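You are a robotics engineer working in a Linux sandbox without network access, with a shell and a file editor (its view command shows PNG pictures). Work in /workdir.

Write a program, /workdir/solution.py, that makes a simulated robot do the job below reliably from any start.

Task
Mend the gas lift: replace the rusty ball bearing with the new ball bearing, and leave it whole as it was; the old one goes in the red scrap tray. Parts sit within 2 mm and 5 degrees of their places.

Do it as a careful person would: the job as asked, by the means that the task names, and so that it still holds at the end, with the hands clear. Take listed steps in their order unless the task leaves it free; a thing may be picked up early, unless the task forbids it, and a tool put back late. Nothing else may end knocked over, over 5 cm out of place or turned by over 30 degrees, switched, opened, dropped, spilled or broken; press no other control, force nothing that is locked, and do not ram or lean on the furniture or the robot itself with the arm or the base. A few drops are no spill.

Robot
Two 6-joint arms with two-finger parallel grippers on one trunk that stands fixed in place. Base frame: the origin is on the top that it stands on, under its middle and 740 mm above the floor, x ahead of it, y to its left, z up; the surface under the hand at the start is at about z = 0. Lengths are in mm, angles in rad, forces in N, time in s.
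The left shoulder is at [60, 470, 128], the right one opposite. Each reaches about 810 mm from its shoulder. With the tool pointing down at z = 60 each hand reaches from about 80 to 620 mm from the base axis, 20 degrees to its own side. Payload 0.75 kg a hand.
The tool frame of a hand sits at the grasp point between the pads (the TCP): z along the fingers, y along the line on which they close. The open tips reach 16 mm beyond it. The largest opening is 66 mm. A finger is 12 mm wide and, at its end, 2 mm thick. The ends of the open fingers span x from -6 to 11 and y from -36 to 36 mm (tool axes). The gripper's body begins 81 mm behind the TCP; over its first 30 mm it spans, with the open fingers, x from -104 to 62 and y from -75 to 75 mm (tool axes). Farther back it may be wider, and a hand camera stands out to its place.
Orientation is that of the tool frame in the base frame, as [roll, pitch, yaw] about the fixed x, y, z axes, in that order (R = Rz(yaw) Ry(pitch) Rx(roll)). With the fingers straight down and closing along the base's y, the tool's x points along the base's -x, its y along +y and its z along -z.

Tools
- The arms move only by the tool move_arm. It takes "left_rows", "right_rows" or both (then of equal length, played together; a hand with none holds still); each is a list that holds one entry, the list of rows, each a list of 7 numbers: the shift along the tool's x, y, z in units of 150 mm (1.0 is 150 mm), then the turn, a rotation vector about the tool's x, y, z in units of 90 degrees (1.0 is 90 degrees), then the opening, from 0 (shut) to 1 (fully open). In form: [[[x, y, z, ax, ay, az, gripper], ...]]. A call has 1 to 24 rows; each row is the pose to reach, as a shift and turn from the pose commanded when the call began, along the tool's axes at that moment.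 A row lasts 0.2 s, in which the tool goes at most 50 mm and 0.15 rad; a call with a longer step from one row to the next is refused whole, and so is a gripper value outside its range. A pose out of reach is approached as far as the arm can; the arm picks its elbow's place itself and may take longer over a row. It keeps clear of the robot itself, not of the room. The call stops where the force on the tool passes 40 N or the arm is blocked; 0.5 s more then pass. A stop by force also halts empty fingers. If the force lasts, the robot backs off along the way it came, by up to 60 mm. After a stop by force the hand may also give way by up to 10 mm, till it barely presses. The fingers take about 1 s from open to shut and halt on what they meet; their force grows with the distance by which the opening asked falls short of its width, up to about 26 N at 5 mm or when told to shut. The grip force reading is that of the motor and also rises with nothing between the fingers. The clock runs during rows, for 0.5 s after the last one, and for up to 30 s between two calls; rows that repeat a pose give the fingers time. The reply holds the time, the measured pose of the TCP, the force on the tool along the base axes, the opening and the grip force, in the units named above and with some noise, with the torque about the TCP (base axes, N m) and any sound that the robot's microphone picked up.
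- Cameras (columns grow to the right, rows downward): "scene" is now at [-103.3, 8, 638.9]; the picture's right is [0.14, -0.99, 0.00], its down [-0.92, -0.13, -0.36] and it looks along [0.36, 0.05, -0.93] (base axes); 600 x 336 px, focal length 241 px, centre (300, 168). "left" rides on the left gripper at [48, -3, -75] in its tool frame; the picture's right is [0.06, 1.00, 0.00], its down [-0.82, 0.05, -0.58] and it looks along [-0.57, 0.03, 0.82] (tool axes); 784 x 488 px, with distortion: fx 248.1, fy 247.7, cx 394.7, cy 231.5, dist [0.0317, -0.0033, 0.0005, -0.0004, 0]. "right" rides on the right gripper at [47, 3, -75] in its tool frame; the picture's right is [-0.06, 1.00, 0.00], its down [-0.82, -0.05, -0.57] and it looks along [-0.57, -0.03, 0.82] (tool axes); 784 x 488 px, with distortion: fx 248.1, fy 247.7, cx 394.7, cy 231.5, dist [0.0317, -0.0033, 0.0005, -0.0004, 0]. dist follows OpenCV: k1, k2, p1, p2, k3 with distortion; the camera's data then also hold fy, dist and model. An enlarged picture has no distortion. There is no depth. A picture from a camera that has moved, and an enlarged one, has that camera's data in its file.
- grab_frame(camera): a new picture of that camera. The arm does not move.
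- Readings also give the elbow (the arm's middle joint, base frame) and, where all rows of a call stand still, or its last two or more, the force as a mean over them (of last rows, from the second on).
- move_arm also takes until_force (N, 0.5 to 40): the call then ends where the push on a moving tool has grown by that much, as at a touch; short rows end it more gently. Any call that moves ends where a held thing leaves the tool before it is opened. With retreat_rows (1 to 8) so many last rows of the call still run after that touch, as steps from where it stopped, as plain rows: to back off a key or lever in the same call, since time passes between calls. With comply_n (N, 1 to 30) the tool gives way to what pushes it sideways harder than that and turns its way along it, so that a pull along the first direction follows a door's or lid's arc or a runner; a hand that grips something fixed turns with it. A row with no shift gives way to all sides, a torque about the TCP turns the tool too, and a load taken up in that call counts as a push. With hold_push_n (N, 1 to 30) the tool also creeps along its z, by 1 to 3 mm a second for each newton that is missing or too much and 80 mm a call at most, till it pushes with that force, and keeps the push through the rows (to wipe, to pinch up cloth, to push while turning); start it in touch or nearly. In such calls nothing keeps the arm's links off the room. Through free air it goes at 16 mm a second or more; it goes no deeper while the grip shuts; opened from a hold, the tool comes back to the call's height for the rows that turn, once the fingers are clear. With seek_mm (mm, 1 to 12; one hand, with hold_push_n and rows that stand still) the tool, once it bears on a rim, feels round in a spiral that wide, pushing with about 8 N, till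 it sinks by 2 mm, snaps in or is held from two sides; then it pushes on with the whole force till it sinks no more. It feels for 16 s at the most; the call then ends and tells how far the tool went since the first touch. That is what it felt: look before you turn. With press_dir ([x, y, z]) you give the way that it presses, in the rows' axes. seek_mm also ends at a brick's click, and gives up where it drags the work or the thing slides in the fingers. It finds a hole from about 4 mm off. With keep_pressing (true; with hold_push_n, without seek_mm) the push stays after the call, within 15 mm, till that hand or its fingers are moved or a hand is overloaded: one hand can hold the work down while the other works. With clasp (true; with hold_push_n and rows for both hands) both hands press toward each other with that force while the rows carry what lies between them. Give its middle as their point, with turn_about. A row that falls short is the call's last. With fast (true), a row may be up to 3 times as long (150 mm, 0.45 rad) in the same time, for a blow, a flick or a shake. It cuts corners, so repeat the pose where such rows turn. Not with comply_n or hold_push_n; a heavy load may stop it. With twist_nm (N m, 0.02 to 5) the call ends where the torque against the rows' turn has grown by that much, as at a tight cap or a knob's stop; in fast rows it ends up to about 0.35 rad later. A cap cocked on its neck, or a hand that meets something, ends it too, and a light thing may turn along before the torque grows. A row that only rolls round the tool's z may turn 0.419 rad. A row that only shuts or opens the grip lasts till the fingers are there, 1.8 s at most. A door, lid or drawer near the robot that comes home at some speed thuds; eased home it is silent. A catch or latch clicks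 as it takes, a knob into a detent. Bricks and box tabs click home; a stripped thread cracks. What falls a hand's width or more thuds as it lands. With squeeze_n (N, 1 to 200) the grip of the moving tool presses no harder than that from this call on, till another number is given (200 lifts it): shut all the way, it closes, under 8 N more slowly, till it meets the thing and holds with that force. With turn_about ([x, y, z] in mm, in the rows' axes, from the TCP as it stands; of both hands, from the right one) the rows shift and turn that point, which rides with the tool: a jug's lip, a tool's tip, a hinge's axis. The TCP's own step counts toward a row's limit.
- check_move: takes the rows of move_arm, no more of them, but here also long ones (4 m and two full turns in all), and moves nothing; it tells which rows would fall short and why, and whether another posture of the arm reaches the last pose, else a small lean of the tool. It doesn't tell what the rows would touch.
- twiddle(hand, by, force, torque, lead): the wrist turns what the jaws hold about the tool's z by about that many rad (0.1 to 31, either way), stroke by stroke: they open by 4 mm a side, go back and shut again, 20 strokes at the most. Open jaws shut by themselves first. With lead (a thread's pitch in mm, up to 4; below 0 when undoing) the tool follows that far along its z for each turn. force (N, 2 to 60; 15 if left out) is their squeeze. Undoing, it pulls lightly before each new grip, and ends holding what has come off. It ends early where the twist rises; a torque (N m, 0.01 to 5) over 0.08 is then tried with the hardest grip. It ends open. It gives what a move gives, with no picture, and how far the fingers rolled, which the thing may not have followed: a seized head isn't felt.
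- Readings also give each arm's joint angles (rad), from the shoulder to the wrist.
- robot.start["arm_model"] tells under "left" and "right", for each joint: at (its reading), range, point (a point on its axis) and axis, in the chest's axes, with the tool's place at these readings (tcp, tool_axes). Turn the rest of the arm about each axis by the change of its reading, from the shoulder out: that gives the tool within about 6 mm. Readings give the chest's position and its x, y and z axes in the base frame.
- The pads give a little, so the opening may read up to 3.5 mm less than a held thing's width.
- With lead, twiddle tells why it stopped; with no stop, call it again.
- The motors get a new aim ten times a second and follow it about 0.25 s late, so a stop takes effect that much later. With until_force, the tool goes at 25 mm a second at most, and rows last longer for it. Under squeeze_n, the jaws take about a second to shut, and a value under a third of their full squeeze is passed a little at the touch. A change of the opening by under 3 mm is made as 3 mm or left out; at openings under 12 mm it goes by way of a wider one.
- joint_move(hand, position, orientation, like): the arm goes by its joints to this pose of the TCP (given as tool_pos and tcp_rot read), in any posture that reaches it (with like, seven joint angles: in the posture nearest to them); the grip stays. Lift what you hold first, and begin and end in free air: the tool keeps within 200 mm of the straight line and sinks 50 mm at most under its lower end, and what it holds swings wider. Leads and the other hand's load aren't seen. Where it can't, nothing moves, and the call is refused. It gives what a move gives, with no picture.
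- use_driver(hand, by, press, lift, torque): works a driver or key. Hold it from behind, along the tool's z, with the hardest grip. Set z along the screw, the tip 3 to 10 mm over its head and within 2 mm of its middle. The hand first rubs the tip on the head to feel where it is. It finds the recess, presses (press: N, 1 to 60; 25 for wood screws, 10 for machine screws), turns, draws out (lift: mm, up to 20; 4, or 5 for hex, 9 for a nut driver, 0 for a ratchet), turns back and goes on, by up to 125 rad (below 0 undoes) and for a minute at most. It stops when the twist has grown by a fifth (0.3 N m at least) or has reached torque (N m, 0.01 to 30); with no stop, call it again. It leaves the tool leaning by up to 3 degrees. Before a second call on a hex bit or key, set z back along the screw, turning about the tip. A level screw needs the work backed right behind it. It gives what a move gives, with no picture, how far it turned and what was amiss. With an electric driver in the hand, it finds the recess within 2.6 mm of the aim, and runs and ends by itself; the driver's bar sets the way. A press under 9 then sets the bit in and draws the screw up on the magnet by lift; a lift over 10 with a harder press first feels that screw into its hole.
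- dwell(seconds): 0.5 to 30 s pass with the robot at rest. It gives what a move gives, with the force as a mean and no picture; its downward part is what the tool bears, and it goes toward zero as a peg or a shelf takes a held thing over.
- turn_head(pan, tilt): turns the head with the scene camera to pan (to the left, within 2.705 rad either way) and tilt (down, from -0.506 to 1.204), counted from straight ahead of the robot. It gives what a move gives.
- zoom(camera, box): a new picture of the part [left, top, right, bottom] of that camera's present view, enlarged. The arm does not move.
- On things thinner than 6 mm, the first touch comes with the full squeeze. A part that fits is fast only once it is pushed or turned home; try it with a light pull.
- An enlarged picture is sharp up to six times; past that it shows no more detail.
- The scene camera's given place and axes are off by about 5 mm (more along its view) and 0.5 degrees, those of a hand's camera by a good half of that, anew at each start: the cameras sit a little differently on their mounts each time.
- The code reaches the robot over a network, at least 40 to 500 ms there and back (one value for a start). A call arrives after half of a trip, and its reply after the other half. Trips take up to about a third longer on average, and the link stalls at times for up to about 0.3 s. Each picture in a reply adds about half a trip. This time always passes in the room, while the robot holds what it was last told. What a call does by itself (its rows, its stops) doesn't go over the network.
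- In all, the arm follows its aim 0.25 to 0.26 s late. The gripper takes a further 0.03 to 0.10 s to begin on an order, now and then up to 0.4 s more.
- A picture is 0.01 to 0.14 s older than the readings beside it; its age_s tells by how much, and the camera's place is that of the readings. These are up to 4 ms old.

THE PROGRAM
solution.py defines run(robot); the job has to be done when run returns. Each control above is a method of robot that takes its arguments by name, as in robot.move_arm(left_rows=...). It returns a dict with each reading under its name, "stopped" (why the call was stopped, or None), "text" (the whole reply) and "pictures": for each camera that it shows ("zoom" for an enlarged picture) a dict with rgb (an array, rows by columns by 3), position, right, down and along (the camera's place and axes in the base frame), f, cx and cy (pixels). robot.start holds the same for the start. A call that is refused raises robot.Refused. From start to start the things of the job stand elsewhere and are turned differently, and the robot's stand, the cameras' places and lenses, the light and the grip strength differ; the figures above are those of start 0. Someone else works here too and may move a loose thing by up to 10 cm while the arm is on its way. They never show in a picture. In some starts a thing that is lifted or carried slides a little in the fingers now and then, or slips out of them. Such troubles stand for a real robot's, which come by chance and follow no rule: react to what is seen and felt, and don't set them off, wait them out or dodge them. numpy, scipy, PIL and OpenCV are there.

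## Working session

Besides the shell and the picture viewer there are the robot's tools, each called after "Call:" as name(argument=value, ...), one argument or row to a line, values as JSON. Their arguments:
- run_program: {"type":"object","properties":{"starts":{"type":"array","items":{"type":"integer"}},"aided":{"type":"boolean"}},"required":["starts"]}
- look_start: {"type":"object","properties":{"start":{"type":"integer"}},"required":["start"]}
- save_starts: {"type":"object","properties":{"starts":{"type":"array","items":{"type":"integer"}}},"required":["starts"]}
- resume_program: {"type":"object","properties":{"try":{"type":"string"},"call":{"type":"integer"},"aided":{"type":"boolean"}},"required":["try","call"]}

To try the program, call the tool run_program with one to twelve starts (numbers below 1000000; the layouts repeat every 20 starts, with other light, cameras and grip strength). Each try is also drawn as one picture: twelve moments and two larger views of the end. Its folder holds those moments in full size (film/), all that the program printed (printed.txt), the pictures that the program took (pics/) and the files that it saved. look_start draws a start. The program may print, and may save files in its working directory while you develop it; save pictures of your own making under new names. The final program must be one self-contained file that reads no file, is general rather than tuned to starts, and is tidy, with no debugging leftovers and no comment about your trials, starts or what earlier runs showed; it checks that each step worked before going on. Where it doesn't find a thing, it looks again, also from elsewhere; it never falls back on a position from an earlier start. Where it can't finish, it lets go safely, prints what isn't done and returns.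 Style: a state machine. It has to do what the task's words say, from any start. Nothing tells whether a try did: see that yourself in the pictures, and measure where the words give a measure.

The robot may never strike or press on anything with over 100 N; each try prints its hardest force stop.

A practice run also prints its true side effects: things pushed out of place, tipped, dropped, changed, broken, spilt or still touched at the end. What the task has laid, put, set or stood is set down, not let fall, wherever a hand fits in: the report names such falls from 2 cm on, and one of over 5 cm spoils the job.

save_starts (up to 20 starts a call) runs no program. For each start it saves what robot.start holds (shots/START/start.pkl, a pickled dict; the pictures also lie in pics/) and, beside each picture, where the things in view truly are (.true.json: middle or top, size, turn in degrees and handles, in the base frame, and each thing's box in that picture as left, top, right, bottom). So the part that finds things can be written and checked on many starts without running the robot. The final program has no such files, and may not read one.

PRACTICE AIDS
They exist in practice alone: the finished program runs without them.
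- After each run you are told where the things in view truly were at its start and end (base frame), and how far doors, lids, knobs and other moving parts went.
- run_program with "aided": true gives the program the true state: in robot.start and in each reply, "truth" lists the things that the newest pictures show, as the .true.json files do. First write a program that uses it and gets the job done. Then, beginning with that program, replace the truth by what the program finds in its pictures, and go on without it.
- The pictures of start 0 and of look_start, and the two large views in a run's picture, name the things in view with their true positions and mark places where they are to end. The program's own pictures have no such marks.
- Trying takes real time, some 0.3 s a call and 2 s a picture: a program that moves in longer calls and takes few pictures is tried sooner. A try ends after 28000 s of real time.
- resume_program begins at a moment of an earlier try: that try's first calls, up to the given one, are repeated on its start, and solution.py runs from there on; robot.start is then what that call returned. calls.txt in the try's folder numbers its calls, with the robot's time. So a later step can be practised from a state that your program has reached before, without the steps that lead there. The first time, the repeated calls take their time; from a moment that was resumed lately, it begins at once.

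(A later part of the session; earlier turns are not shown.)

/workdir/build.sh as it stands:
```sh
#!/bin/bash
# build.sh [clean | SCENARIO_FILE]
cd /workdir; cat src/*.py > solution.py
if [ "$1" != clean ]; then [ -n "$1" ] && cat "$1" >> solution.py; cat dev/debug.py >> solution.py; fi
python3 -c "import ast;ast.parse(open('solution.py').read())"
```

```bash
cd /workdir && cat src/g_job.py
```

```text
# ---------------------------------------------------------------- the job

GOOD, POOR = 0.6, 0.42            # scores at which a part is clearly, and just, recognised
TILE = np.array([70.0, 130.0])    # half the patch of table that one picture of a search covers
MOST_TROUBLES, MOST_STEPS = 15, 260


class State(Enum):
    SURVEY = auto()
    NEXT = auto()
    APPROACH = auto()
    GRASP = auto()
    LIFT = auto()
    CARRY = auto()
    LINE_UP = auto()
    SET_DOWN = auto()
    INSPECT = auto()
    SEARCH = auto()
    RECOVER = auto()
    FINISH = auto()
    GIVE_UP = auto()
    END = auto()


class Job:
    """The state machine. Each state is a method that returns the next one."""

    def __init__(self, robot):
        self.robot = robot
        self.kit = Kit()
        self.head = Head(robot)
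        self.hands = [Hand(robot, name, self.kit) for name in ("right", "left")]
        self.hands[0].other, self.hands[1].other = self.hands[::-1]
        self.planner = Planner(self.kit, self.head, self.hands)
        self.hand = self.hands[0]   # the hand at work
        self.part = None            # the part being dealt with
        self.move = None            # and what is planned for it
        self.last_place = None      # where it was last known to be
        self.leads = None           # the sites that a search still proposes
        self.surveyed = False       # whether the fixtures' places can be trusted
        self.rechecked = []         # the parts that were looked at again at the end
        self.troubles = []          # the states that went wrong, and how

    def run(self):
        state, steps = State.SURVEY, 0
        while state is not State.END:
            steps += 1
            if steps > MOST_STEPS or len(self.troubles) > MOST_TROUBLES:
                state = State.GIVE_UP
            try:
                state = getattr(self, state.name.lower())()
            except (Trouble, self.robot.Refused) as trouble:
                print(f"Trouble in {state.name}: {trouble}")
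                self.troubles.append((state, trouble))
                state = State.END if state is State.GIVE_UP else State.RECOVER

    # ---- states

    def survey(self):
        """Find the fixtures with the head, and calibrate the hands' cameras."""
        kit, right = self.kit, self.hands[0]
        self.rest()
        missing = list(kit.fixtures)
        for pan, tilt in HEAD_POSES:
            self.head.overview(pan, tilt)
            missing = [fixture for fixture in missing if not self.place_fixture(fixture)]
            if not missing:
                break
        else:
            raise Misplaced(f"the {missing[0].name} is nowhere to be seen")
        if pan:
            self.head.overview(*HEAD_POSES[0])
        if kit.easel is None:
            kit.easel = self.head.find_easel(kit.board)
            right.wall = self.head.find_wall(right.shoulder)
            self.last_place = kit.board.pose.p
            for part in kit.parts:
                part.site = None if part is kit.new else kit.rod_site(part)
        for hand in self.hands:
            self.calibrate(hand)
        self.surveyed = True
        return State.NEXT

    def next(self):
        """Decide which part to move, with which hand, and where to."""
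        if not self.surveyed:
            return State.SURVEY
        lost = [part for part in self.kit.parts if part.site is None]
        self.part = lost[0] if lost else self.kit.next_part()
        if lost:
            return State.SEARCH
        if self.part is None:
            return State.FINISH
        self.move = self.planner.plan(self.part)
        if self.move is None:
            raise Trouble(f"there is no way to move the {self.part.name}")
        self.hand = self.move.hand
        return State.APPROACH

    def approach(self):
        """Hover over the part and make sure that it lies as planned."""
        hand, part, planned = self.hand, self.part, self.part.site
        hand.refer_to(planned.fixture)
        hand.grip = min(2 * part.radius + part.play, FULL_OPENING)
        hand.travel(self.grasp_pose(planned.pose, HOVER))
        site = self.locate(planned, thorough=False)
        if site is None:
            raise Trouble(f"the {part.name} is not where it was")
        part.site = site
        as_planned = site.is_near(planned) and hand.cramped(self.grasp_pose(site.pose), part) < 1
        return State.GRASP if as_planned else State.NEXT

    def grasp(self):
        """Look again from close by, go down round the part and close the fingers."""
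        hand, part, site = self.hand, self.part, self.part.site
        hand.steer(self.grasp_pose(site.pose, 8), tolerance=1.5)
        view = hand.mask(hand.look(site.pose(part.hull(6))))
        turning, sinking = 0.05 if site.lean else 1e-4, 0.5 if site.fixture else 2
        seen, score = part.recognise(view, [site.pose], lattice((4, 4, 0), 0.5),
                                     [turning] * 3 + [1, 1, sinking], self.rod_above(site.pose))
        if score < POOR:
            raise Trouble(f"the {part.name} is no longer there")
        hand.land(self.grasp_pose(seen))
        hand.set_opening(0)
        hold = hand.pose.inverse() * seen
        if abs(hand.opening - part.width(hold) + 1) > 3.5:
            raise Trouble(f"the fingers missed the {part.name}")
        aside = hold(-min(part.depth, part.height) / 2 * UP)[1]   # the fingers have centred it
        hand.held, hand.hold = part, hold.shifted([0, -aside, 0])
        part.site = None
        return State.LIFT

    def lift(self):
        """Raise the part straight up, off the rod if it is on it."""
        hand, part, kit = self.hand, self.part, self.kit
        self.measure_hold()
        start, foot = hand.pose, hand.pose(self.in_tool(part.foot))
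        on_rod = norm((foot - kit.stand.pose.p)[:2]) < 12 and foot[2] < ROD_TOP + 8
        if on_rod and part is kit.column:
            site = kit.rod_site(part)
            self.slide(site, [z for z in (60, 85, 100) if z > foot[2]], part.middle)
            self.sight(site)
            self.measure_hold()
            if hand.hold.p[2] > TIP_Z - part.depth / 2:   # it has slid down: take it anew
                self.move.target = site
                return State.SET_DOWN
            self.slide(site, [z for z in (100, 112, 124, 136, 150, 170) if z > foot[2]], part.foot)
        else:
            rise = ROD_TOP + 12 - foot[2] if on_rod else 20
            for height in np.linspace(0, rise, int(rise / 15) + 2)[1:]:
                hand.steer(start.shifted(height * UP), tolerance=1.5, tries=2)
        return State.CARRY

    def carry(self):
        site = self.move.target
        self.hand.refer_to(site.fixture)
        self.hand.travel(self.placing_pose(site, self.planner.threading(self.part, site) + HOVER))
        return State.LINE_UP

    def line_up(self):
        """Bring the part exactly over its site."""
        part, site = self.part, self.move.target
        self.measure_hold()
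        view, aligned = self.sight(site)
        if site.fixture and not aligned:
            raise Misplaced(f"the {site.fixture.name} is not where it was")
        if site.on_rod:
            self.thread(site)
        elif site.fixture is self.kit.tray or view.is_plain(site.pose(part.foot), part.radius + 6):
            self.hand.steer(self.placing_pose(site, 12 if site.fixture else 20), tolerance=2)
        else:
            self.planner.taken.append(site.pose.p)
            raise Trouble(f"something lies where the {part.name} was to wait")
        return State.SET_DOWN

    def set_down(self):
        """Lower the part till it bears, and only then let go."""
        hand, part, site = self.hand, self.part, self.move.target
        hand.heard = ""
        self.lower(site)
        if self.is_caught(site):
            hand.feel_for_hole()
            self.lower(site)
        if self.is_caught(site):
            raise Trouble(f"the {part.name} does not go down the rod")
        if site.on_rod and part is self.kit.cap:
            self.snap_on(site)
        elif site.fixture is self.kit.tray:
            hand.rise(2)   # or the opening fingertips would drag the light tray
        hand.held, part.site, part.fallen = None, site, site.lean > UPRIGHT
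        hand.set_opening(2 * part.radius + 12)
        hand.rise(part.depth + 25)
        return State.INSPECT

    def inspect(self):
        """Look at the part from above and note how it lies, or that it is not there."""
        part, thorough = self.part, self.part.fallen or self.leads is not None
        for _ in range(3):
            assumed = part.site
            self.hand = self.viewer(assumed)
            self.hand.refer_to(assumed.fixture)
            self.hand.grip = FULL_OPENING
            self.hand.travel(self.planner.viewing_pose(self.hand, part, assumed))
            self.last_place, part.site = assumed.pose.p, self.locate(assumed, thorough)
            if part.site is None:
                return State.NEXT
            if part.site.is_near(assumed):
                break
        self.leads = None
        return State.NEXT

    def search(self):
        """Propose the next site where the lost part may be."""
        self.leads = self.leads or self.find_leads(self.last_place)
        self.part.site = next(self.leads, None)
        if self.part.site is None:
            self.leads = None
            raise Trouble(f"the {self.part.name} is nowhere to be seen")
        return State.INSPECT

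    def recover(self):
        """Get clear after a trouble, and find out how things stand."""
        hand, part = self.hand, self.part
        state, trouble = self.troubles[-1]
        if (state in (State.SURVEY, State.NEXT, State.SEARCH)
                and [state for state, _ in self.troubles[-3:]] == [state] * 3):
            return State.GIVE_UP
        self.surveyed &= not isinstance(trouble, Misplaced)
        if isinstance(trouble, Dropped):
            hand.held, part.fallen, self.last_place = None, True, hand.pose.p
            self.robot.dwell(seconds=2)
        if hand.held:
            sites = [site for sites in self.planner.parking(hand, part) for site in sites
                     if self.surveyed or not site.fixture]
            self.move.target = self.planner.site_for(hand, part, hand.hold, sites)
            return State.LIFT if self.move.target else State.GIVE_UP
        if not hand.resting:
            hand.set_opening(hand.grip or 2 * part.radius + part.play)
            hand.rise(max(30, 150 - hand.pose.p[2]))
        if self.surveyed and state is State.INSPECT and not part.site.on_rod:
            part.site = None
        return State.INSPECT if self.surveyed and part and part.site else State.NEXT

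    def finish(self):
        """Take the hands away, and see that the old bearing and the cap are still in place."""
        self.rest()
        for part in (self.kit.rusty, self.kit.cap):
            view = self.head.look(part.site.pose(part.hull(25)))
            _, score = part.recognise(view, [part.site.pose], lattice((15, 15, 0), 1),
                                      [1e-4] * 3 + [2] * 3)
            if score < POOR and part not in self.rechecked:
                self.part = part
                self.rechecked.append(part)
                return State.INSPECT
        print("Done: the new bearing is in, the gas lift is whole, the rusty one is in the tray.")
        return State.END

    def give_up(self):
        """Say what is not done, set down what is held, and take the hand away."""
        hand, kit = self.hand, self.kit
        missing = [part.name for part in kit.wanted if part not in kit.stack() or part.fallen]
        if missing:
            print("Not done: not in place on the gas lift: " + ", ".join(missing) + ".")
        if not kit.is_scrapped():
            print("Not done: the rusty bearing is not in the scrap tray.")
        if hand.held:
            hand.play([hand.aim.shifted(-hand.aim.p[2] * UP)], pace=5, until_force=10)
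            hand.held = None
        if not hand.resting:
            hand.set_opening(FULL_OPENING)
            hand.rise(max(30, 150 - hand.pose.p[2]))
            self.rest()
        return State.END

    # ---- moving

    def rest(self):
        for hand in self.hands:
            hand.rest()

    def viewer(self, site):
        """The hand at work if it can look down on a site, else the nearest."""
        if not site.on_rod and tilt_of(self.hand.over(site.pose.p + 80 * UP)) < PLAIN_TILTS[1]:
            return self.hand
        return self.planner.nearest_first(site.pose.p)[0]

    def in_tool(self, point):
        """A point of the held part, in the tool frame."""
        return self.hand.hold(point)

    def grasp_pose(self, pose, gap=None):
        """The tool's pose for taking the part from a pose, or with the fingertips a gap above it."""
        planned = self.move.source.pose
        tool = Pose(swing(planned.axis, pose.axis), pose.p) * self.move.tool.shifted(-planned.p)
        if gap is None:
            return tool
        tips = tool(finger(1, 0)[1:4])[:, 2].min()
        return tool.shifted((pose(self.part.hull())[:, 2].max() + gap - tips) * UP)

    def placing_pose(self, site, gap):
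        return self.planner.placing_pose(self.hand, self.hand.hold, site).shifted(gap * UP)

    def slide(self, site, heights, point):
        """Take the part's foot through these heights, keeping a point of it on the rod's axis."""
        for height in heights:
            self.hand.steer(self.placing_pose(site, height - self.part.seat), self.in_tool(point),
                            tries=3)

    def thread(self, site):
        """Centre the part just over the tip of the rod; guide the column over the washers too."""
        hand, part = self.hand, self.part
        self.slide(site, [ROD_TOP + 5], part.foot)
        if not self.measure_hold():
            raise Trouble(f"the {part.name} does not show in the fingers")
        self.sight(site)
        hand.steer(self.placing_pose(site, ROD_TOP + 3 - part.seat), self.in_tool(part.foot))
        if part is self.kit.column:
            self.slide(site, [141, 128], part.foot)
            self.slide(site, [108, 87, 67], part.middle)
            self.sight(site)
            self.slide(site, [62], np.zeros(3))

    def gap(self, site):
        """How far the held part is above a site."""
        return self.hand.pose(self.hand.hold.p)[2] - site.pose.p[2]

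    def is_caught(self, site):
        """Whether the held part, lowered, stays well above its seat on the rod."""
        return site.on_rod and self.gap(site) > (9 if self.part is self.kit.cap else 4)

    def lower(self, site):
        """Lower the part till it bears."""
        point, gap = self.in_tool(self.part.middle), self.gap(site)
        for force in (6, 9, 12, 12):
            if site.fixture and gap < 1.2:
                break
            beyond = 10 if site.fixture else 20
            met = self.hand.press(self.placing_pose(site, -beyond), point, force)
            gap, before = self.gap(site), gap
            # The joints' friction can end a press just after its start.
            confirmed = before - gap < 1 and force > 6
            if met and not site.on_rod and (confirmed or (before - gap > 6 and not site.fixture)):
                break

    def snap_on(self, site):
        """Push the cap till it is heard to snap, or seen to be home after a hard push."""
        hand = self.hand
        for force in (26, 34):
            if "snap" in hand.heard:
                break
            hand.press(self.placing_pose(site, -22), self.in_tool(self.part.foot), force)
        if "snap" not in hand.heard and not (self.measure_hold() and self.gap(site) < 1):
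            raise Trouble("the cap does not snap on")

    # ---- looking

    def calibrate(self, hand):
        """Let a hand's camera find its fingertips, against another background if need be."""
        for heading in (0.5, -0.5, 1.0):
            if hand.calibrated or hand.calibrate():
                return
            hand.travel(hand.over(hand.shoulder + REST, heading))
        raise Misplaced(f"the {hand.name} camera does not make out its fingertips")

    def place_fixture(self, fixture):
        """Find a fixture with the head; what lies on it has moved with it."""
        pose = self.head.find_fixture(fixture)
        if pose is None:
            return False
        for part in self.kit.parts:
            if part.site and part.site.fixture is fixture:
                part.site.pose = pose * fixture.pose.inverse() * part.site.pose
        for hand in self.hands:
            hand.offsets.pop(fixture, None)
        fixture.pose = pose
        return True

    def sight(self, site):
        """Align the hand with a site's fixture; returns a close picture, and whether it worked."""
        hand, kit, fixture = self.hand, self.kit, site.fixture
        share = 0
        if fixture:
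            wide = hand.mask(hand.look(fixture.pose(fixture.corners(30))))
            if fixture in hand.offsets:
                pose, share = fit([wide], fixture.shape, fixture.pose,
                                  [0.02, 0.02, 0.04, 10, 10, 5], [30, 20, 10, 4, 2])
            if share < 0.7:
                guesses = [fixture.pose.shifted(shift) for shift in lattice((30, 30, 0), 15)]
                pose, share = best_fit([wide], fixture.shape, guesses, [0.07] * 3 + [20] * 3,
                                       [25, 15, 8, 4, 2])
            if share > 0.6:
                hand.align(fixture, pose, [wide])
        detail = site.pose(self.part.hull(6 if site.on_rod else 28))
        if site.on_rod:
            rings = [hoop(kit.stack()[-1].radius + 6, z) for z in (120, ROD_TOP + 8)]
            detail = np.vstack([fixture.pose(np.vstack(rings)), detail[detail[:, 2] > 120]])
        close = hand.mask(hand.look(detail))
        if site.on_rod and share > 0.6:
            pose, _ = fit([wide, close], kit.stand_shape, fixture.pose, [0.006] * 3 + [2] * 3,
                          [2, 1.2, 0.8, 0.5])
            hand.align(fixture, pose, [close])
        return close, share > 0.6

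    def rod_above(self, pose):
        """How far the rod stands out of the part in this pose."""
        return (ROD_TOP - pose.p[2]) * (norm((pose.p - self.kit.stand.pose.p)[:2]) < 5)

    def locate(self, site, thorough):
        """Look for the part at a site, or near it; returns where it truly is, or None."""
        part, kit = self.part, self.kit
        view, aligned = self.sight(site)
        if site.on_rod and not aligned:
            raise Misplaced("the stand is not where it was")
        step, score = part.radius / 12, 0
        if not thorough:
            turning = 0.1 if site.lean else 1e-4
            shifts = lattice((12, 12, 4 if aligned else 8), (step / 1.5, step / 1.5, 4))
            pose, score = part.recognise(view, [site.pose],
                                         lattice((1.5, 1.5, 3), 0.5) if site.on_rod else shifts,
                                         [turning] * 3 + [1, 1, 2], self.rod_above(site.pose))
        if score < GOOD:
            middle, doubt = site.pose(part.middle), 0.15 if site.lean > 1 else 0.05
            found = self.along_rod(view) if site.on_rod else self.near(view, middle, 26)
            pose, score = found if score < POOR or found[1] > score + doubt else (pose, score)
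        if score < POOR:
            return None
        if site.on_rod:
            seated = kit.rod_site(part)
            if abs(pose.p[2] - seated.pose.p[2]) < 3 and angle_between(pose.axis, UP) < UPRIGHT:
                return seated
            part.fallen = True
            return Site(pose, kit.stand, on_rod=True)
        pose = pose if part.is_ring else part.right_way_round(view, pose, site.pose.axis)
        found = kit.loose_site(part, pose, exact=aligned and part.is_ring)
        if not aligned:
            self.hand.offset = self.hand.offset + (found.pose.p[2] - pose.p[2]) * UP
        return found

    def along_rod(self, view):
        """Recognise the part anywhere between its seat and the tip of the rod."""
        part = self.part
        half = (ROD_TOP - part.seat) / 2
        pose = self.kit.rod_site(part, part.seat + half).pose
        axes = [UP] + [axis for lean in (0.15, 0.3) * part.is_ring
                       for axis in hoop(np.sin(lean), np.cos(lean), 8)]
        return part.recognise(view, [Pose(swing(UP, axis), pose.p) for axis in axes],
                              lattice((3, 3, half + 4), (0.75, 0.75, 1.5)), [1e-4] * 3 + [1, 1, 2])

    def near(self, view, point, span):
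        """Recognise the part lying in any way within a span of a point."""
        part, point = self.part, point * [1, 1, 0]
        floors = self.kit.ground(point + lattice((span, span, 0), 4), 0, part)
        top = floors[floors < 25].max(initial=0)
        step = part.radius / 9
        poses = [part.resting(axis, point + top / 2 * UP) for axis in part.axes()]
        return part.recognise(view, poses, lattice((span, span, top / 2 + 4), (step, step, 6)),
                              [1e-4] * 3 + [2, 2, 4])

    def measure_hold(self):
        """Measure how the part lies in the fingers; False if it does not show."""
        hand, part = self.hand, self.part
        rod = self.rod_above(hand.pose * hand.hold)
        view = hand.mask(hand.look((hand.pose * hand.hold)(part.hull(8))), held=False)
        view.pose = hand.pose.inverse() * view.pose
        spread = [0.02, 0.04, 0.01, 1, 1, 1]
        hold, score = part.recognise(view, [hand.hold], lattice((3, 1, 4), 0.5), spread, rod)
        if score < GOOD:
            pad = Pose(p=[PAD_X, 0, TIP_Z - part.depth / 2])
            poses = [pad * Pose(turn([0, angle, 0])) * pad.inverse() * hand.hold
                     for angle in (0, -0.15, 0.15, -0.3, 0.3, -0.45, 0.45)]
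            found = part.recognise(view, poses, lattice((8, 1, 10), 1), spread, rod)
            hold, score = found if found[1] > score + 0.05 else (hold, score)
        if score > POOR:
            hand.hold = hold
        return score > POOR

    def find_leads(self, place):
        """Sites where the lost part may be: on the rod, in the head's view, in the hands' view."""
        part, kit = self.part, self.kit
        on_tip = kit.rod_site(part, ROD_TOP)
        by_the_rod = norm((place - on_tip.pose.p)[:2]) < 60
        if by_the_rod:
            yield on_tip
        tiles = TABLE + lattice((*4 * TILE, 0), (*2 * TILE, 1))
        tiles = tiles[np.argsort(norm((tiles - place)[:, :2]))]
        half = TILE + max(2 * part.radius, part.height / 2)
        for by_hand, tile in product((False, True), tiles):
            view = self.view_of(tile, half, by_hand)
            if view is None:
                continue
            spots = part.spots(view, tile, half)
            found = [self.near(view, spot, part.height / 3 + 8)
                     for spot in spots[kit.ground(spots, 0) < 25][:3]]
            for pose, score in sorted(found, key=lambda result: -result[1]):
                if score > POOR:
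                    yield kit.loose_site(part, pose)
        if not by_the_rod and part.fallen:
            yield on_tip

    def view_of(self, middle, half, by_hand):
        """A picture of a patch of the table; None if the hand cannot get over it."""
        corners = middle + lattice((*half, 0), (*half, 1))
        if not by_hand:
            self.rest()
            return self.head.look(corners)
        hand = self.planner.nearest_first(middle)[0]
        point = middle + 230 * UP - 50 * unit((middle - hand.shoulder) * [1, 1, 0])
        point[:2] *= max(1, (TRUNK + 20) / norm(point[:2]))
        pose = hand.cleared(hand.over(point), 40)
        if point[0] < 0 or not hand.reaches([pose]):
            return None
        self.hand, hand.grip = hand, FULL_OPENING
        hand.travel(pose)
        return hand.mask(hand.look(corners))


def run(robot):
    Job(robot).run()
```

```bash
cd /workdir && ./build.sh dev/drop.py && cat dev/drop.py && cat dev/sum2.py
```

```text
def _scenario():
    import pickle,json
    plan=json.load(open('/workdir/dev/drop.json')); carry=Job.carry; nxt=Job.next; st={}
    def setup(job):
        for k,v in plan.items():
            s=pickle.load(open(f'/workdir/shots/{int(k)%20}/start.pkl','rb'))
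            if np.allclose(s['right_tool_pos'],job.robot.start['right_tool_pos'],atol=3): st['todo']=list(v)
    def c(self):
        if 'todo' not in st: setup(self)
        for item in st['todo']:
            name,share=item
            if self.part.name.startswith(name):
                st['todo'].remove(item); h=self.hand; site=self.move.target
                route=h.route(h.aim,self.placing_pose(site,self.planner.threading(self.part,site)+HOVER))
                h.play(route[:max(1,int(share*len(route)))],pace=35); print('INJECT',name,h.pose.p)
                held,h.held=h.held,None; h.set_opening(h.opening+10); h.set_opening(0); h.held=held
                raise Dropped('injected')
        return carry(self)
    def n(self):
        if st.get('todo')==[] and all(p.site and not p.fallen for p in self.kit.parts): print('RECOVERED'); return State.END
        return nxt(self)
    Job.carry=c; Job.next=n
import sys,re,glob
for d in sorted(glob.glob(f'/workdir/runs/{sys.argv[1]}*'),key=lambda d:int(d.split('start')[1])):
    if len(sys.argv)>3 and d.split('start')[1] not in sys.argv[3:]: continue
    out=[];st='';on=False;ns=0
    for l in open(d+'/log.txt'):
        l=re.sub(' +',' ',l.strip()); l=re.sub(r'(\d)\.\d*(?=[ \]])',r'\1',l) if not l.startswith('fit#') else l
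        if l.startswith('=='): w=l.split(); st=w[1][:4]+'@'+w[-1]; continue
        if l.startswith(('INJECT','Trouble')): on=True
        if not on: continue
        if l.startswith('fit#') and ' P:' in l:
            sh=float(re.search(r'share (\S+)',l)[1]); n=int(re.search(r' n (\d+)',l)[1])
            if (n>1 and sh>.35) or (sh<.5 and not st.startswith('sear')): out.append(st+' '+re.sub(r'(\d)\.\d*(?=[ \]])',r'\1',l.split(' ')[0][3:]+' %.2f| '%sh+l.split(' at ')[1].split(' n ')[0]))
        elif l.startswith('PLAN'):
            out.append(st+' '+l[5:].split(' cpu')[0].replace('tilt ','t').replace('heading ','h').replace('lean ','L'))
            if len(re.findall('lean 0',l))==2 and 'from' in l and out[-2].startswith('x'): on=False
        elif l.startswith('TRUTH'):
            t='T '+l[l.index('['):]
            if t not in out: out.append(t)
        elif l.startswith(('INJECT','Trouble','RECOV','Not','Time')) and 'injected' not in l: out.append(l[:90])
    print('##',d.split('/')[-1],len(out)); print('\n'.join('  '+o.replace('[ ','[') for o in out[:int(sys.argv[2])]))
```

Call:
run_program(
  starts=[3,4,9,7,11,13],
  aided=true,
)

```text
start 3: the program ran to its end; ended at 375 s after 208 calls; force stops 1, the hardest at 40 N; side effects: none; picture: runs/030_start3/film.png
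truly, at the start (base frame, mm): gas lift stand middle [108.0, -266.0, 79.0], turned -79.0 degrees; new ball bearing middle [155.0, 64.0, 27.0], turned -90.0 degrees; lift column middle [108.0, -266.0, 88.0], turned -79.0 degrees; brass end washer middle [108.0, -266.0, 143.0], turned -79.0 degrees; retaining cap middle [108.0, -266.0, 156.0], turned -79.0 degrees; scrap tray top [159.0, 233.0, 4.0], turned -75.0 degrees; red scrap tray middle [159.0, 233.0, 18.0], turned -75.0 degrees
truly, at the end (base frame, mm): gas lift stand middle [108.0, -266.0, 79.0], turned -79.0 degrees; new ball bearing middle [155.0, 64.0, 27.0], turned -90.0 degrees; bright race washer middle [108.0, -266.0, 134.0], turned -79.0 degrees; lift column middle [248.0, -373.0, 53.0], turned -109.0 degrees; brass end washer middle [189.0, 9.0, 15.0], turned -77.0 degrees; retaining cap middle [206.0, -52.0, 21.0], turned -82.0 degrees; scrap tray top [159.0, 233.0, 4.0], turned -75.0 degrees; gas lift leaflet middle [423.0, -28.0, 133.0], turned -91.0 degrees; red scrap tray middle [159.0, 233.0, 18.0], turned -75.0 degrees; bearing board middle [206.0, 15.0, 14.0], turned -90.0 degrees
Trouble in INSPECT: the right arm fell short
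Trouble in INSPECT: the right arm fell short
Trouble in INSPECT: the right arm fell short
Trouble in INSPECT: the right arm was stopped on its way
Trouble in INSPECT: the right arm fell short
RECOVERED real 503 s

start 4: the program ran to its end; ended at 283 s after 249 calls; force stops 0; side effects: none; picture: runs/030_start4/film.png
truly, at the start (base frame, mm): gas lift stand middle [267.0, -285.0, 79.0], turned -111.0 degrees; new ball bearing middle [191.0, 12.0, 27.0], turned -83.0 degrees; lift column middle [267.0, -285.0, 88.0], turned -111.0 degrees; brass end washer middle [267.0, -285.0, 143.0], turned -111.0 degrees; retaining cap middle [267.0, -285.0, 156.0], turned -111.0 degrees; scrap tray top [227.0, 173.0, 4.0], turned -88.0 degrees; gas lift leaflet middle [470.0, -72.0, 133.0], turned -90.0 degrees
truly, at the end (base frame, mm): gas lift stand middle [267.0, -285.0, 79.0], turned -111.0 degrees; rod bumper middle [267.0, -285.0, 107.0], turned -111.0 degrees; new ball bearing middle [191.0, 12.0, 27.0], turned -83.0 degrees; bright race washer middle [267.0, -285.0, 134.0], turned -111.0 degrees; lift column middle [59.0, -198.0, 53.0], turned -90.0 degrees; brass end washer middle [232.0, -38.0, 15.0], turned -82.0 degrees; retaining cap middle [254.0, -95.0, 21.0], turned -88.0 degrees; scrap tray top [227.0, 173.0, 4.0], turned -88.0 degrees; bearing board middle [246.0, -32.0, 14.0], turned -83.0 degrees; gas lift leaflet middle [470.0, -72.0, 133.0], turned -90.0 degrees; red scrap tray middle [227.0, 173.0, 18.0], turned -88.0 degrees
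INJECT col [ 188.38 -266.69  247.43]
Trouble in CARRY: injected
Trouble in INSPECT: the right arm fell short
Trouble in INSPECT: the right arm fell short
RECOVERED real 360 s

start 9: the program ran to its end; ended at 174 s after 156 calls; force stops 0; side effects: none; picture: runs/030_start9/film.png
truly, at the start (base frame, mm): gas lift stand middle [180.0, -162.0, 79.0], turned -118.0 degrees; new ball bearing middle [206.0, 124.0, 27.0], turned -91.0 degrees; lift column middle [180.0, -162.0, 88.0], turned -118.0 degrees; brass end washer middle [180.0, -162.0, 143.0], turned -118.0 degrees; retaining cap middle [180.0, -162.0, 156.0], turned -118.0 degrees; scrap tray top [247.0, 266.0, 4.0], turned -84.0 degrees; red scrap tray middle [247.0, 266.0, 18.0], turned -84.0 degrees; gas lift leaflet middle [471.0, 32.0, 133.0], turned -89.0 degrees
truly, at the end (base frame, mm): gas lift stand middle [180.0, -162.0, 79.0], turned -118.0 degrees; rod bumper middle [180.0, -162.0, 107.0], turned -118.0 degrees; dark race washer middle [180.0, -162.0, 120.0], turned -118.0 degrees; new ball bearing middle [206.0, 124.0, 27.0], turned -91.0 degrees; bright race washer middle [180.0, -162.0, 134.0], turned -118.0 degrees; lift column middle [304.0, -275.0, 53.0], turned -173.0 degrees; brass end washer middle [238.0, 60.0, 15.0], turned -114.0 degrees; retaining cap middle [253.0, 4.0, 21.0], turned -117.0 degrees; rusty ball bearing middle [180.0, -162.0, 127.0], turned -118.0 degrees; scrap tray top [247.0, 266.0, 4.0], turned -84.0 degrees; gas lift leaflet middle [471.0, 32.0, 133.0], turned -89.0 degrees; red scrap tray middle [247.0, 266.0, 18.0], turned -84.0 degrees; bearing board middle [254.0, 72.0, 14.0], turned -91.0 degrees
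INJECT col [ 222.65 -190.16  267.64]
Trouble in CARRY: injected
RECOVERED real 240 s

start 7: the program ran to its end; ended at 212 s after 405 calls; force stops 0; side effects: none; picture: runs/030_start7/film.png
truly, at the start (base frame, mm): gas lift stand middle [73.0, -264.0, 79.0], turned -102.0 degrees; new ball bearing middle [109.0, 67.0, 27.0], turned -94.0 degrees; lift column middle [73.0, -264.0, 88.0], turned -102.0 degrees; brass end washer middle [73.0, -264.0, 143.0], turned -102.0 degrees; retaining cap middle [73.0, -264.0, 156.0], turned -102.0 degrees; scrap tray top [136.0, 223.0, 4.0], turned -89.0 degrees; red scrap tray middle [136.0, 223.0, 18.0], turned -89.0 degrees
truly, at the end (base frame, mm): gas lift stand middle [73.0, -264.0, 79.0], turned -102.0 degrees; new ball bearing middle [109.0, 67.0, 27.0], turned -94.0 degrees; lift column middle [73.0, -264.0, 88.0], turned -102.0 degrees; brass end washer middle [73.0, -264.0, 143.0], turned -102.0 degrees; retaining cap middle [263.0, -377.0, 9.0], turned -165.0 degrees; scrap tray top [136.0, 223.0, 4.0], turned -89.0 degrees; gas lift leaflet middle [369.0, 0.0, 133.0], turned -91.0 degrees; bearing board middle [155.0, 13.0, 14.0], turned -94.0 degrees; red scrap tray middle [136.0, 223.0, 18.0], turned -89.0 degrees
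INJECT ret [ 113.31 -157.8   127.06]
Trouble in CARRY: injected
RECOVERED real 276 s

start 11: the program ran to its end; ended at 173 s after 143 calls; force stops 0; side effects: none; picture: runs/030_start11/film.png
truly, at the start (base frame, mm): gas lift stand middle [211.0, -219.0, 79.0], turned -93.0 degrees; new ball bearing middle [145.0, 36.0, 27.0], turned -86.0 degrees; lift column middle [211.0, -219.0, 88.0], turned -93.0 degrees; brass end washer middle [211.0, -219.0, 143.0], turned -93.0 degrees; retaining cap middle [211.0, -219.0, 156.0], turned -93.0 degrees; scrap tray top [194.0, 233.0, 4.0], turned -73.0 degrees; red scrap tray middle [194.0, 233.0, 18.0], turned -73.0 degrees
truly, at the end (base frame, mm): gas lift stand middle [211.0, -219.0, 79.0], turned -93.0 degrees; rod bumper middle [211.0, -219.0, 107.0], turned -93.0 degrees; dark race washer middle [211.0, -219.0, 120.0], turned -93.0 degrees; new ball bearing middle [145.0, 36.0, 27.0], turned -86.0 degrees; bright race washer middle [211.0, -218.0, 134.0], turned -93.0 degrees; lift column middle [256.0, -358.0, 53.0], turned -140.0 degrees; brass end washer middle [184.0, -16.0, 15.0], turned -75.0 degrees; retaining cap middle [203.0, -75.0, 21.0], turned -79.0 degrees; rusty ball bearing middle [211.0, -218.0, 127.0], turned -93.0 degrees; scrap tray top [194.0, 233.0, 4.0], turned -73.0 degrees; bearing board middle [198.0, -10.0, 14.0], turned -86.0 degrees; gas lift leaflet middle [422.0, 6.0, 133.0], turned -93.0 degrees; red scrap tray middle [194.0, 233.0, 18.0], turned -73.0 degrees
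INJECT col [ 240.39 -282.97  270.95]
Trouble in CARRY: injected
RECOVERED real 268 s

start 13: the program ran to its end; ended at 104 s after 83 calls; force stops 0; side effects: none; picture: runs/030_start13/film.png
truly, at the start (base frame, mm): gas lift stand middle [233.0, -194.0, 79.0], turned -134.0 degrees; new ball bearing middle [200.0, 79.0, 27.0], turned -83.0 degrees; lift column middle [233.0, -194.0, 88.0], turned -134.0 degrees; brass end washer middle [233.0, -194.0, 143.0], turned -134.0 degrees; retaining cap middle [233.0, -194.0, 156.0], turned -134.0 degrees; scrap tray top [181.0, 273.0, 4.0], turned -82.0 degrees; red scrap tray middle [181.0, 273.0, 18.0], turned -82.0 degrees
truly, at the end (base frame, mm): gas lift stand middle [233.0, -194.0, 79.0], turned -134.0 degrees; new ball bearing middle [200.0, 79.0, 27.0], turned -83.0 degrees; lift column middle [233.0, -194.0, 88.0], turned -135.0 degrees; brass end washer middle [233.0, -194.0, 143.0], turned -134.0 degrees; retaining cap middle [293.0, -311.0, 9.0], turned -154.0 degrees; scrap tray top [181.0, 273.0, 4.0], turned -82.0 degrees; bearing board middle [256.0, 36.0, 14.0], turned -83.0 degrees; gas lift leaflet middle [476.0, 28.0, 133.0], turned -89.0 degrees; red scrap tray middle [181.0, 273.0, 18.0], turned -82.0 degrees
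INJECT ret [ 249.86 -135.48  186.2 ]
Trouble in CARRY: injected
RECOVERED real 139 s
```

```bash
cd /workdir && python3 dev/sum2.py 030 24 3 4 7
```

```text
## 030_start3 30
  INJECT col [169 -259 268]
  T [109.0, -264.0, 152] 1 [99.0, 205]
  insp@114 #39 0.30| [117 -271 157] lean 0
  T [394.0, -588.0, 25] 90 [-9.0, 59]
  sear@117 #40 0.59| [69 -471 18] lean 80
  sear@117 #41 0.63| [130 -373 42] lean 100
  Trouble in INSPECT: the right arm fell short
  Trouble in INSPECT: the right arm fell short
  sear@130 #42 0.42| [164 -311 41] lean 105
  sear@130 #43 0.46| [-14 -370 45] lean 119
  sear@130 #44 0.42| [-0 -443 60] lean 72
  Trouble in INSPECT: the right arm fell short
  sear@139 #45 0.70| [42 -0 49] lean 77
  insp@142 #46 0.37| [42 48 21] lean 89
  sear@144 #47 0.52| [92 -645 50] lean 67
  sear@144 #49 0.45| [149 -400 17] lean 97
  Trouble in INSPECT: the right arm was stopped on its way
  Trouble in INSPECT: the right arm fell short
  sear@154 #50 0.57| [364 68 52] lean 97
  sear@154 #51 0.54| [359 -92 26] lean 96
  insp@156 #52 0.28| [392 78 20] lean 107
  insp@158 #53 0.35| [329 -169 81] lean 70
  sear@160 #54 0.73| [445 -564 35] lean 90
  insp@162 #55 0.73| [457 -579 26] lean 90
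## 030_start4 18
  INJECT col [188 -266 247]
  sear@110 #35 0.49| [153 -269 31] lean 86
  sear@110 #36 0.54| [132 -406 17 ] lean 103
  sear@110 #37 0.66| [41 -466 56] lean 59
  T [105.0, -270.0, 25] 90 [-2.0, 52]
  insp@112 #38 0.54| [-8 -461 15 ] lean 105
  insp@112 #39 0.45| [112 -423 57] lean 65
  Trouble in INSPECT: the right arm fell short
  Trouble in INSPECT: the right arm fell short
  insp@129 #40 0.56| [55 -264 19] lean 112
  insp@129 #41 0.67| [52 -280 39] lean 87
  insp@129 #42 0.69| [57 -268 17] lean 124
  next@135 right t-40 h73 from [57 -268 19] L124 to [7 -210 23] L90 None
  appr@189 #43 0.16| [65 -274 28] lean 122
  appr@189 #44 0.78| [51 -280 32] lean 98
  next@191 right t-35 h103 from [51 -280 23] L98 to [59 -210 105] L0 None
  T [59.0, -198.0, 53] 0 [0.0, 105]
  RECOVERED
## 030_start7 16
  INJECT ret [113 -157 127]
  sear@35 #16 0.75| [238 -163 7] lean 92
  T [225.0, -154.0, 11] 90 [-2.0, 24]
  insp@37 #17 0.82| [234 -165 8] lean 92
  next@39 right t-0 h26 from [234 -165 11] L92 to [280 -459 11 ] L90 None
  lift@158 #20 0.14| [5 -7 7] lean 88
  lift@158 #21 0.61| [5 -9 7] lean 88
  insp@171 #23 0.79| [268 -462 8] lean 93
  insp@171 #24 0.78| [268 -462 11] lean 93
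  T [269.0, -440.0, 11] 90 [-1.0, 23]
  next@176 right t-40 h-86 from [268 -462 10] L93 to [279 -510 18 ] L0 None
  next@302 right t50 h90 from [262 -458 11] L91 to [259 -390 18 ] L0 None
  lift@390 #28 0.00| [7 0 3] lean 138
  lift@390 #29 0.00| [6 0 3] lean 142
  T [263.0, -377.0, 9] 0 [0.0, 18]
  RECOVERED
```

```bash
cd /workdir && cat src/d_hand.py
```

```text
# ---------------------------------------------------------------- the hands

FULL_OPENING = 66.0
TIP_Z, TIP_X = 15.4, (-0.9, 9.2)   # the fingertip's edge in the tool frame
PAD_X = 3.5                        # the middle of a pad
WRIST, ARM_REACH = 200.0, 572.0    # tool to wrist, and shoulder to wrist with some to spare
LINK, CROOK = 302.0, 0.2           # the arm's links, and the angle by which its elbow sticks out
REST = np.array([240.0, 0, 180])   # where a hand waits, from its shoulder
TRUNK = 140.0                      # the distance from the base axis that a travelling tool keeps

# For each joint: how far friction holds it back, and how exactly it comes to rest. The arm's
# weight adds to the shoulder's friction, and makes it droop, with each mm of the tool's reach.
STICTION = np.radians([0.28, 0.0, 0.48, 0.1, 0.14, 0.2])
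SCATTER = np.radians([0.13, 0.13, 0.13, 0.13, 0.13, 0.2])
RUB = np.radians([0, 0.0017, 0, 0, 0, 0])
DROOP = np.radians([0, 0.0034, 0, 0, 0, 0])


class Trouble(Exception):
    """A step did not work."""


class Dropped(Trouble):
    """The part has left the fingers."""


class Misplaced(Trouble):
    """A fixture is not where it was."""


def finger(side, opening):
    """Corners of a finger in the tool frame: five along its outline, then its root."""
    corners = np.array([[11.8, 9.2, 0.4], [TIP_X[1], 1.6, TIP_Z], [TIP_X[1], 0, TIP_Z],
                        [TIP_X[0], 0, TIP_Z], [-10, 2.5, -9.6],
                        [-19, 5, -35], [19, 30, -35], [19, 0, -35]])
    corners[:, 1] = side * (corners[:, 1] + opening / 2)
    return corners


def finger_shape(opening):
    edges = []
    for side in (-1, 1):
        corners = finger(side, opening)
        for k in (0, 2, 3):
            inward = corners[5:].mean(0) - corners[k] if k != 2 else [0, side, 0]
            edges.append(segment(corners[k], corners[k + 1], inward, DARK, 10, slack=0.2))
    return np.vstack(edges)


def gripper(opening):
    """Points all over the fingers, the gripper's body and the wrist, in the tool frame."""
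    profile = np.array([[-81, -25, 25, 42], [-35, -19, 19, 30], [0.4, -6.4, 11.8, 9.2],
                        [TIP_Z, *TIP_X, 1.6]])
    points = []
    for z in TIP_Z - np.array([0, 3, 7, 12, 18, 26, 36, 50, 70]):
        low, high, thickness = (np.interp(z, profile[:, 0], column) for column in profile.T[1:])
        points += [[x, side * (opening / 2 + y), z] for x in np.linspace(low, high, 4)
                   for y in (0, thickness) for side in (-1, 1)]
    body = lattice((83, 75, 15), (20.75, 18.75, 15)) + [-21, 0, -96]
    return np.vstack([points, body, *(hoop(45, z) for z in (-140, -180, -220))])


class Hand:
    """One arm with its gripper and camera.

    The arm's readings are a little wrong. Its camera measures by how much, against the
    fixture at hand: a lean of the tool and an offset. pose and aim have both put right.
    """

    def __init__(self, robot, name, kit):
        self.robot, self.name, self.kit = robot, name, kit
        self.other = None               # the other hand, which rests while this one works
        self.resting = True
        self.model = robot.start["arm_model"][name]
        self.shoulder = np.add(robot.start["chest position"], self.model["point"][1])
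        self.wall = -np.inf             # the y of the wall behind the elbow
        self.bend = np.eye(3)           # the lean, in the frame of the wrist before its roll
        self.offset = np.zeros(3)
        self.offsets = {}               # by fixture
        self.read(robot.start)
        self.command = self.reading
        self.guessed = False            # whether the command is only guessed, as after a stop
        self.sag = np.zeros(6)          # how far each joint trails, friction and droop aside
        self.grip = FULL_OPENING        # the opening last commanded
        self.heard = ""                 # the replies to its moves, with their sounds
        self.lens = View(robot.start["pictures"][name])
        self.mount = self.reading.inverse() * self.lens.pose
        self.mount_error = np.zeros(3)
        self.white = np.zeros(3, np.float32)
        self.calibrated = False
        self.held, self.hold = None, None   # the part in the fingers, and its pose in the tool

    def read(self, reply):
        rotation = Rotation.from_euler("xyz", reply[self.name + "_tcp_rot"]).as_matrix()
        self.reading = Pose(rotation, reply[self.name + "_tool_pos"])
        self.angles = np.array(reply[self.name + "_joint angles"])
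        self.opening = reply[self.name + "_opening"]
        self.roll = turn(self.angles[-1] * UP)

    @property
    def lean(self):
        return Pose(self.roll.T @ self.bend @ self.roll)

    @property
    def pose(self):
        return (self.reading * self.lean).shifted(self.offset)

    @property
    def aim(self):
        return (self.command * self.lean).shifted(self.offset)

    def uncorrected(self, pose):
        return pose.shifted(-self.offset) * self.lean.inverse()

    # ---- seeing

    def look(self, points):
        """An enlarged picture of these points."""
        self.lens.pose = self.pose * self.mount.shifted(self.mount_error)
        box = self.lens.box_round(points, self.lens.size[1] / 6)
        picture = self.robot.zoom(camera=self.name, box=box)["pictures"]["zoom"]
        self.reading = camera_pose(picture) * self.mount.inverse()
        return View(picture, self.pose * self.mount.shifted(self.mount_error), self.white)

    def mask(self, view, held=True):
        """Hide what the fingers, and the part in them, cover."""
        for side in (-1, 1):
            view.hide(self.pose(finger(side, self.opening)))
        if held and self.held:
            view.hide((self.pose * self.hold)(self.held.hull()), 6)
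        return view

    def calibrate(self):
        """Find the camera's true place from the fingertips, and its colour cast."""
        tips = np.vstack([finger(side, self.opening + 10)[:5] for side in (-1, 1)])
        view = self.look(self.pose(tips))
        guesses = [self.pose * Pose(p=shift) for shift in lattice((0, 5, 5), 5)]
        seen, share = best_fit([view], lambda eye: finger_shape(self.opening), guesses,
                               [1e-4] * 3 + [5] * 3, [8, 4, 2, 1])
        if share < 0.75:
            return False
        self.mount_error -= self.pose.inverse()(seen.p)
        background = view.log[self.mask(view).hidden == 0]
        grey = background[np.argsort(norm(chroma(background + self.white)))[:len(background) // 2]]
        self.white += np.median(grey - grey[:, 1:2], 0)
        self.calibrated = True
        return True

    def refer_to(self, fixture):
        self.offset = self.offsets.get(fixture, self.offset)

    def align(self, fixture, seen, views):
        """Correct the lean and the offset so that a fixture shows where it stands."""
        correction = fixture.pose * seen.inverse()
        true = correction * self.pose
        self.bend = self.roll @ turn(turn_of(self.reading.R.T @ true.R)) @ self.roll.T
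        self.offset = self.offsets[fixture] = true.p - self.reading.p
        for view in views:
            view.pose = correction * view.pose

    # ---- reach and room

    def facing(self, point, tilt=0.0, heading=0.0):
        """The tool pointing down, its camera looking away from the shoulder; or turned from that.

        heading turns it about the vertical, and tilt swings the fingers the way it looks.
        """
        return (turn(UP * (bearing(point - self.shoulder) + heading)) @ turn([0, -tilt, 0])
                @ np.diag([-1.0, 1.0, -1.0]))

    def spans(self, pose):
        """Whether the arm can take a pose: the wrist bent and ahead, the elbow off the wall."""
        wrist = pose(-WRIST * UP) - self.shoulder
        if norm(wrist) > ARM_REACH or wrist[0] < -90:
            return False
        outward = unit(wrist * [1, 1, 0])
        slope, fold = np.arctan2(wrist[2], wrist @ outward), np.arccos(norm(wrist) / (2 * LINK))
        elbow = self.shoulder + LINK * np.cos(slope + fold + CROOK) * outward
        under_forearm = np.sin(slope - fold) * outward - np.cos(slope - fold) * UP
        forearm = np.cos(slope - fold) * outward + np.sin(slope - fold) * UP
        bulk = abs(outward) @ [62, 10, 0]
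        return (elbow[1] - bulk > self.wall + 15 and pose.axis @ under_forearm > 0.2
                and angle_between(pose.axis, forearm) < self.model["range"][5][1])

    def eased(self, pose):
        """The pose, tilted to or from the shoulder as little as the arm needs."""
        across = np.cross(unit((pose.p - self.shoulder) * [1, 1, 0]), UP)
        tilted = (Pose(turn(tilt * across) @ pose.R, pose.p)
                  for tilt in sorted(np.arange(-12, 18) * 0.05, key=abs))
        return next(filter(self.spans, tilted), pose)

    def over(self, point, heading=0.0, tilt=0.0):
        return self.eased(Pose(self.facing(point, tilt, heading), point))

    def unwound(self, pose):
        """The pose to pass through on the way to or from one that twists the wrist far."""
        plain = self.over(pose.p)
        return plain if norm(pose.way_to(plain)[3:]) > 1.3 else pose

    def reaches(self, poses):
        if not all(self.spans(pose) for pose in poses):
            return False
        self.other.rest()
        rows = self.rows(map(self.uncorrected, [self.unwound(poses[0]), *poses]))
        return "fall short" not in self.robot.check_move(**rows)["text"]

    def cramped(self, pose, part):
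        """How far the gripper has to rise from a pose in which it is open round a part."""
        points = gripper(min(2 * part.radius + part.play, FULL_OPENING))
        back, points = TIP_Z - points[:, 2], pose(points)
        ground = self.kit.ground(points, 1.5 + 0.1 * back, part)
        return (ground + 0.8 + 0.07 * back - points[:, 2]).max()

    def cleared(self, pose, margin):
        """The pose, raised till the hand and its load are well above all within a margin."""
        points = gripper(max(self.opening, self.grip))
        if self.held:
            points = np.vstack([points, self.hold(self.held.hull())])
        points = pose(points)
        rise = (self.kit.ground(points, margin) + 22 - points[:, 2]).max()
        return pose.shifted(max(rise, 0) * UP)

    def jacobian(self):
        """The tool's shift and turn for a small turn of each joint."""
        chain, axes, pivots = Pose(), [], []
        for axis, pivot, angle in zip(np.array(self.model["axis"]), self.model["point"],
                                      self.angles - self.model["at"]):
            if axis.any():
                axes.append(chain.R @ axis)
                pivots.append(chain(pivot))
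                chain = chain * Pose(turn(angle * axis), pivot - turn(angle * axis) @ pivot)
        return np.c_[np.cross(axes, chain(self.model["tcp"]) - pivots), axes].T

    # ---- moving

    def rows(self, commands):
        steps = [self.command.inverse() * command for command in commands]
        rows = [[*step.p / 150, *turn_of(step.R) / (np.pi / 2), self.grip / FULL_OPENING]
                for step in steps]
        return {self.name + "_rows": [np.array(rows).tolist()]}

    def play(self, poses, pace=30.0, **options):
        """Command the tool through these poses, at pace mm a row; True unless it stopped."""
        path = between([self.command, *map(self.uncorrected, poses)], pace, 0.12)
        return all(self.send(path[first:first + 24], options) for first in range(0, len(path), 24))

    def send(self, commands, options):
        before = self.angles
        reply = self.robot.move_arm(**self.rows(commands), **options)
        self.read(reply)
        self.heard += reply["text"]
        stopped = reply["stopped"] or ""
        self.guessed |= bool(stopped)
        if "line" in stopped:
            nearest = min(commands, key=lambda pose: norm(pose.p - self.reading.p))
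            self.command = Pose(nearest.R, [*nearest.p[:2], self.reading.p[2] + 2])
        elif stopped:
            self.command = self.reading
        else:
            self.command = commands[-1]
            self.learn_sag((self.angles - before)[np.any(self.model["axis"], 1)])
        if self.held and ("left the tool" in stopped or self.opening < self.held.width(self.hold) - 6):
            raise Dropped(f"the {self.held.name} slipped out of the fingers")
        return not stopped

    def learn_sag(self, turned):
        jacobian, weigh = self.jacobian(), np.diag([1, 1, 1, WRIST, WRIST, WRIST])
        way = self.reading.way_to(self.command)
        lag = np.linalg.lstsq(weigh @ jacobian, weigh @ way, rcond=0.03)[0] - DROOP * jacobian[2]
        stiction = STICTION + RUB * abs(jacobian[2])
        slid = self.sag + 0.6 * (lag - stiction * np.sign(turned) - self.sag)
        self.sag = np.clip(np.where(abs(turned) > SCATTER, slid, self.sag),
                           lag - stiction - SCATTER, lag + stiction + SCATTER)

    def set_opening(self, opening):
        self.grip = min(opening, FULL_OPENING)
        for _ in range(3):
            before = self.opening
            self.play([self.aim])
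            if abs(self.opening - self.grip) < 2 or (self.grip == 0 and self.opening < before - 2):
                return

    def go_by_joints(self, command, like):
        """Take an absolute command, in the posture nearest to these joint angles."""
        orientation = Rotation.from_matrix(command.R).as_euler("xyz")
        self.read(self.robot.joint_move(hand=self.name, position=command.p.tolist(),
                                        orientation=orientation.tolist(), like=list(like)))
        self.command, self.guessed = command, False

    def rest(self):
        if not self.resting:
            self.grip = FULL_OPENING
            self.travel(self.over(self.shoulder + REST))
            self.resting = True

    def travel(self, goal):
        """Go to a pose through free air: up, over all that stands in the way, and down."""
        self.other.rest()
        self.resting, start = False, self.aim
        if norm(start.way_to(goal)[3:]) < 0.3 and norm((goal.p - start.p)[:2]) < 12:
            route = [Pose(start.R, [*start.p[:2], max(start.p[2], goal.p[2])])]
        else:
            route = self.route(start, goal)
        if not self.play(route + [goal], pace=35):
            raise Trouble(f"the {self.name} arm was stopped on its way")
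        if norm(goal.p - self.pose.p) > 35:
            self.command = self.reading
            self.rise(max(REST[2] + self.shoulder[2] - self.pose.p[2], 0))
            self.go_by_joints(self.over(self.shoulder + REST), self.model["at"])
            raise Trouble(f"the {self.name} arm fell short")
        if self.guessed:
            self.go_by_joints(self.command, self.angles.tolist())

    def route(self, start, goal):
        stations = [start, self.unwound(start), self.unwound(goal), goal]
        route = [start] + between(stations, 25, 0.2, least=0)
        ends = [min(norm(pose.p[:2]), TRUNK) for pose in (start, goal)]
        for k, pose in enumerate(route):
            gone, left = norm((pose.p - start.p)[:2]), norm((pose.p - goal.p)[:2])
            berth = min(TRUNK, ends[0] + 0.8 * gone, ends[1] + 0.8 * left)
            outward = max(berth - norm(pose.p[:2]), 0) * unit(pose.p * [1, 1, 0])
            route[k] = self.cleared(self.eased(self.cleared(pose.shifted(outward), 40)), 40)
        heights, steps = np.array([pose.p[2] for pose in route]), np.arange(len(route))
        return [Pose(pose.R, [*pose.p[:2], (heights - 25 * abs(steps - k)).max()])
                for k, pose in enumerate(route)]

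    def commands(self, goal, point):
        """Two commands for a straight move: one takes up the joints' friction, one arrives.

        A joint that moves comes to rest a little at random, so only those joints move that
        bring the given point of the tool nearer. None if no joint does.
        """
        pose, jacobian = self.pose, self.jacobian()
        lever = np.eye(6)
        lever[:3, 3:] = np.cross(pose.R @ point, np.eye(3))
        weigh = np.diag([1, 1, 0.6, 65, 65, 20]) @ lever
        way = pose.way_to(goal)
        options = []
        for chosen in product((0, 1), repeat=6):
            effect = weigh @ jacobian * chosen
            turns = np.linalg.lstsq(effect, weigh @ way, rcond=1e-6)[0] * chosen
            cost = norm(weigh @ way - effect @ turns) ** 2 + ((effect * SCATTER) ** 2).sum()
            options.append((cost + (15 * turns[3]) ** 2, turns))   # spare the forearm's roll
        turns = min(options, key=lambda option: option[0])[1]
        if not turns.any():
            return None
        sag = self.sag + DROOP * jacobian[2]
        friction = (STICTION + RUB * abs(jacobian[2])) * np.sign(turns)
        return (pose.moved(jacobian @ (sag + 0.7 * friction)),
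                goal.moved(jacobian @ (sag + friction + turns) - way))

    def steer(self, goal, point=np.zeros(3), tolerance=0.6, tries=8, pace=15):
        """Bring a point of the tool, and its orientation, exactly to a pose near by."""
        idle = 0
        for _ in range(tries):
            before = self.pose
            miss = goal(point) - before(point)
            tilt = norm(before.way_to(goal)[3:5])
            there = max(norm(miss[:2]), 0.7 * abs(miss[2]), 50 * tilt) < tolerance
            commands = None if there else self.commands(goal, point)
            if commands is None:
                return
            free = self.play(commands, pace)
            idle += norm(miss) > 4 and norm(self.pose(point) - before(point)) < 1.5
            if idle > 1 or not free:
                raise Trouble(f"the {self.name} hand met something")

    def land(self, goal):
        """Go down to a pose, or nearly so where the floor is higher than it seemed."""
        sag = self.sag
        try:
            self.steer(goal.shifted(3 * UP), tolerance=0.8)
            self.steer(goal, tolerance=0.8, tries=2)
        except Trouble:
            if norm(goal.p - self.pose.p) > 10:
                raise
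            self.sag = sag
            self.rise(1.5)

    def rise(self, height):
        self.steer(self.pose.shifted(height * UP), tries=1)

    def press(self, goal, point, force):
        """Move down towards a pose till the tool meets this force; True if it did."""
        if self.guessed:
            end = self.aim.shifted((goal.p[2] - self.pose.p[2] - 5) * UP)
        else:
            ready, end = self.commands(goal, point) or (self.aim, goal)
            self.play([ready])
        return not self.play([end], pace=4, until_force=force)

    def feel_for_hole(self):
        """Push down lightly and feel round in a spiral till the held part sinks."""
        self.play([self.aim] * 2, hold_push_n=8, seek_mm=5, press_dir=(-self.command.R[2]).tolist())
        self.command, self.guessed = self.reading, True
```

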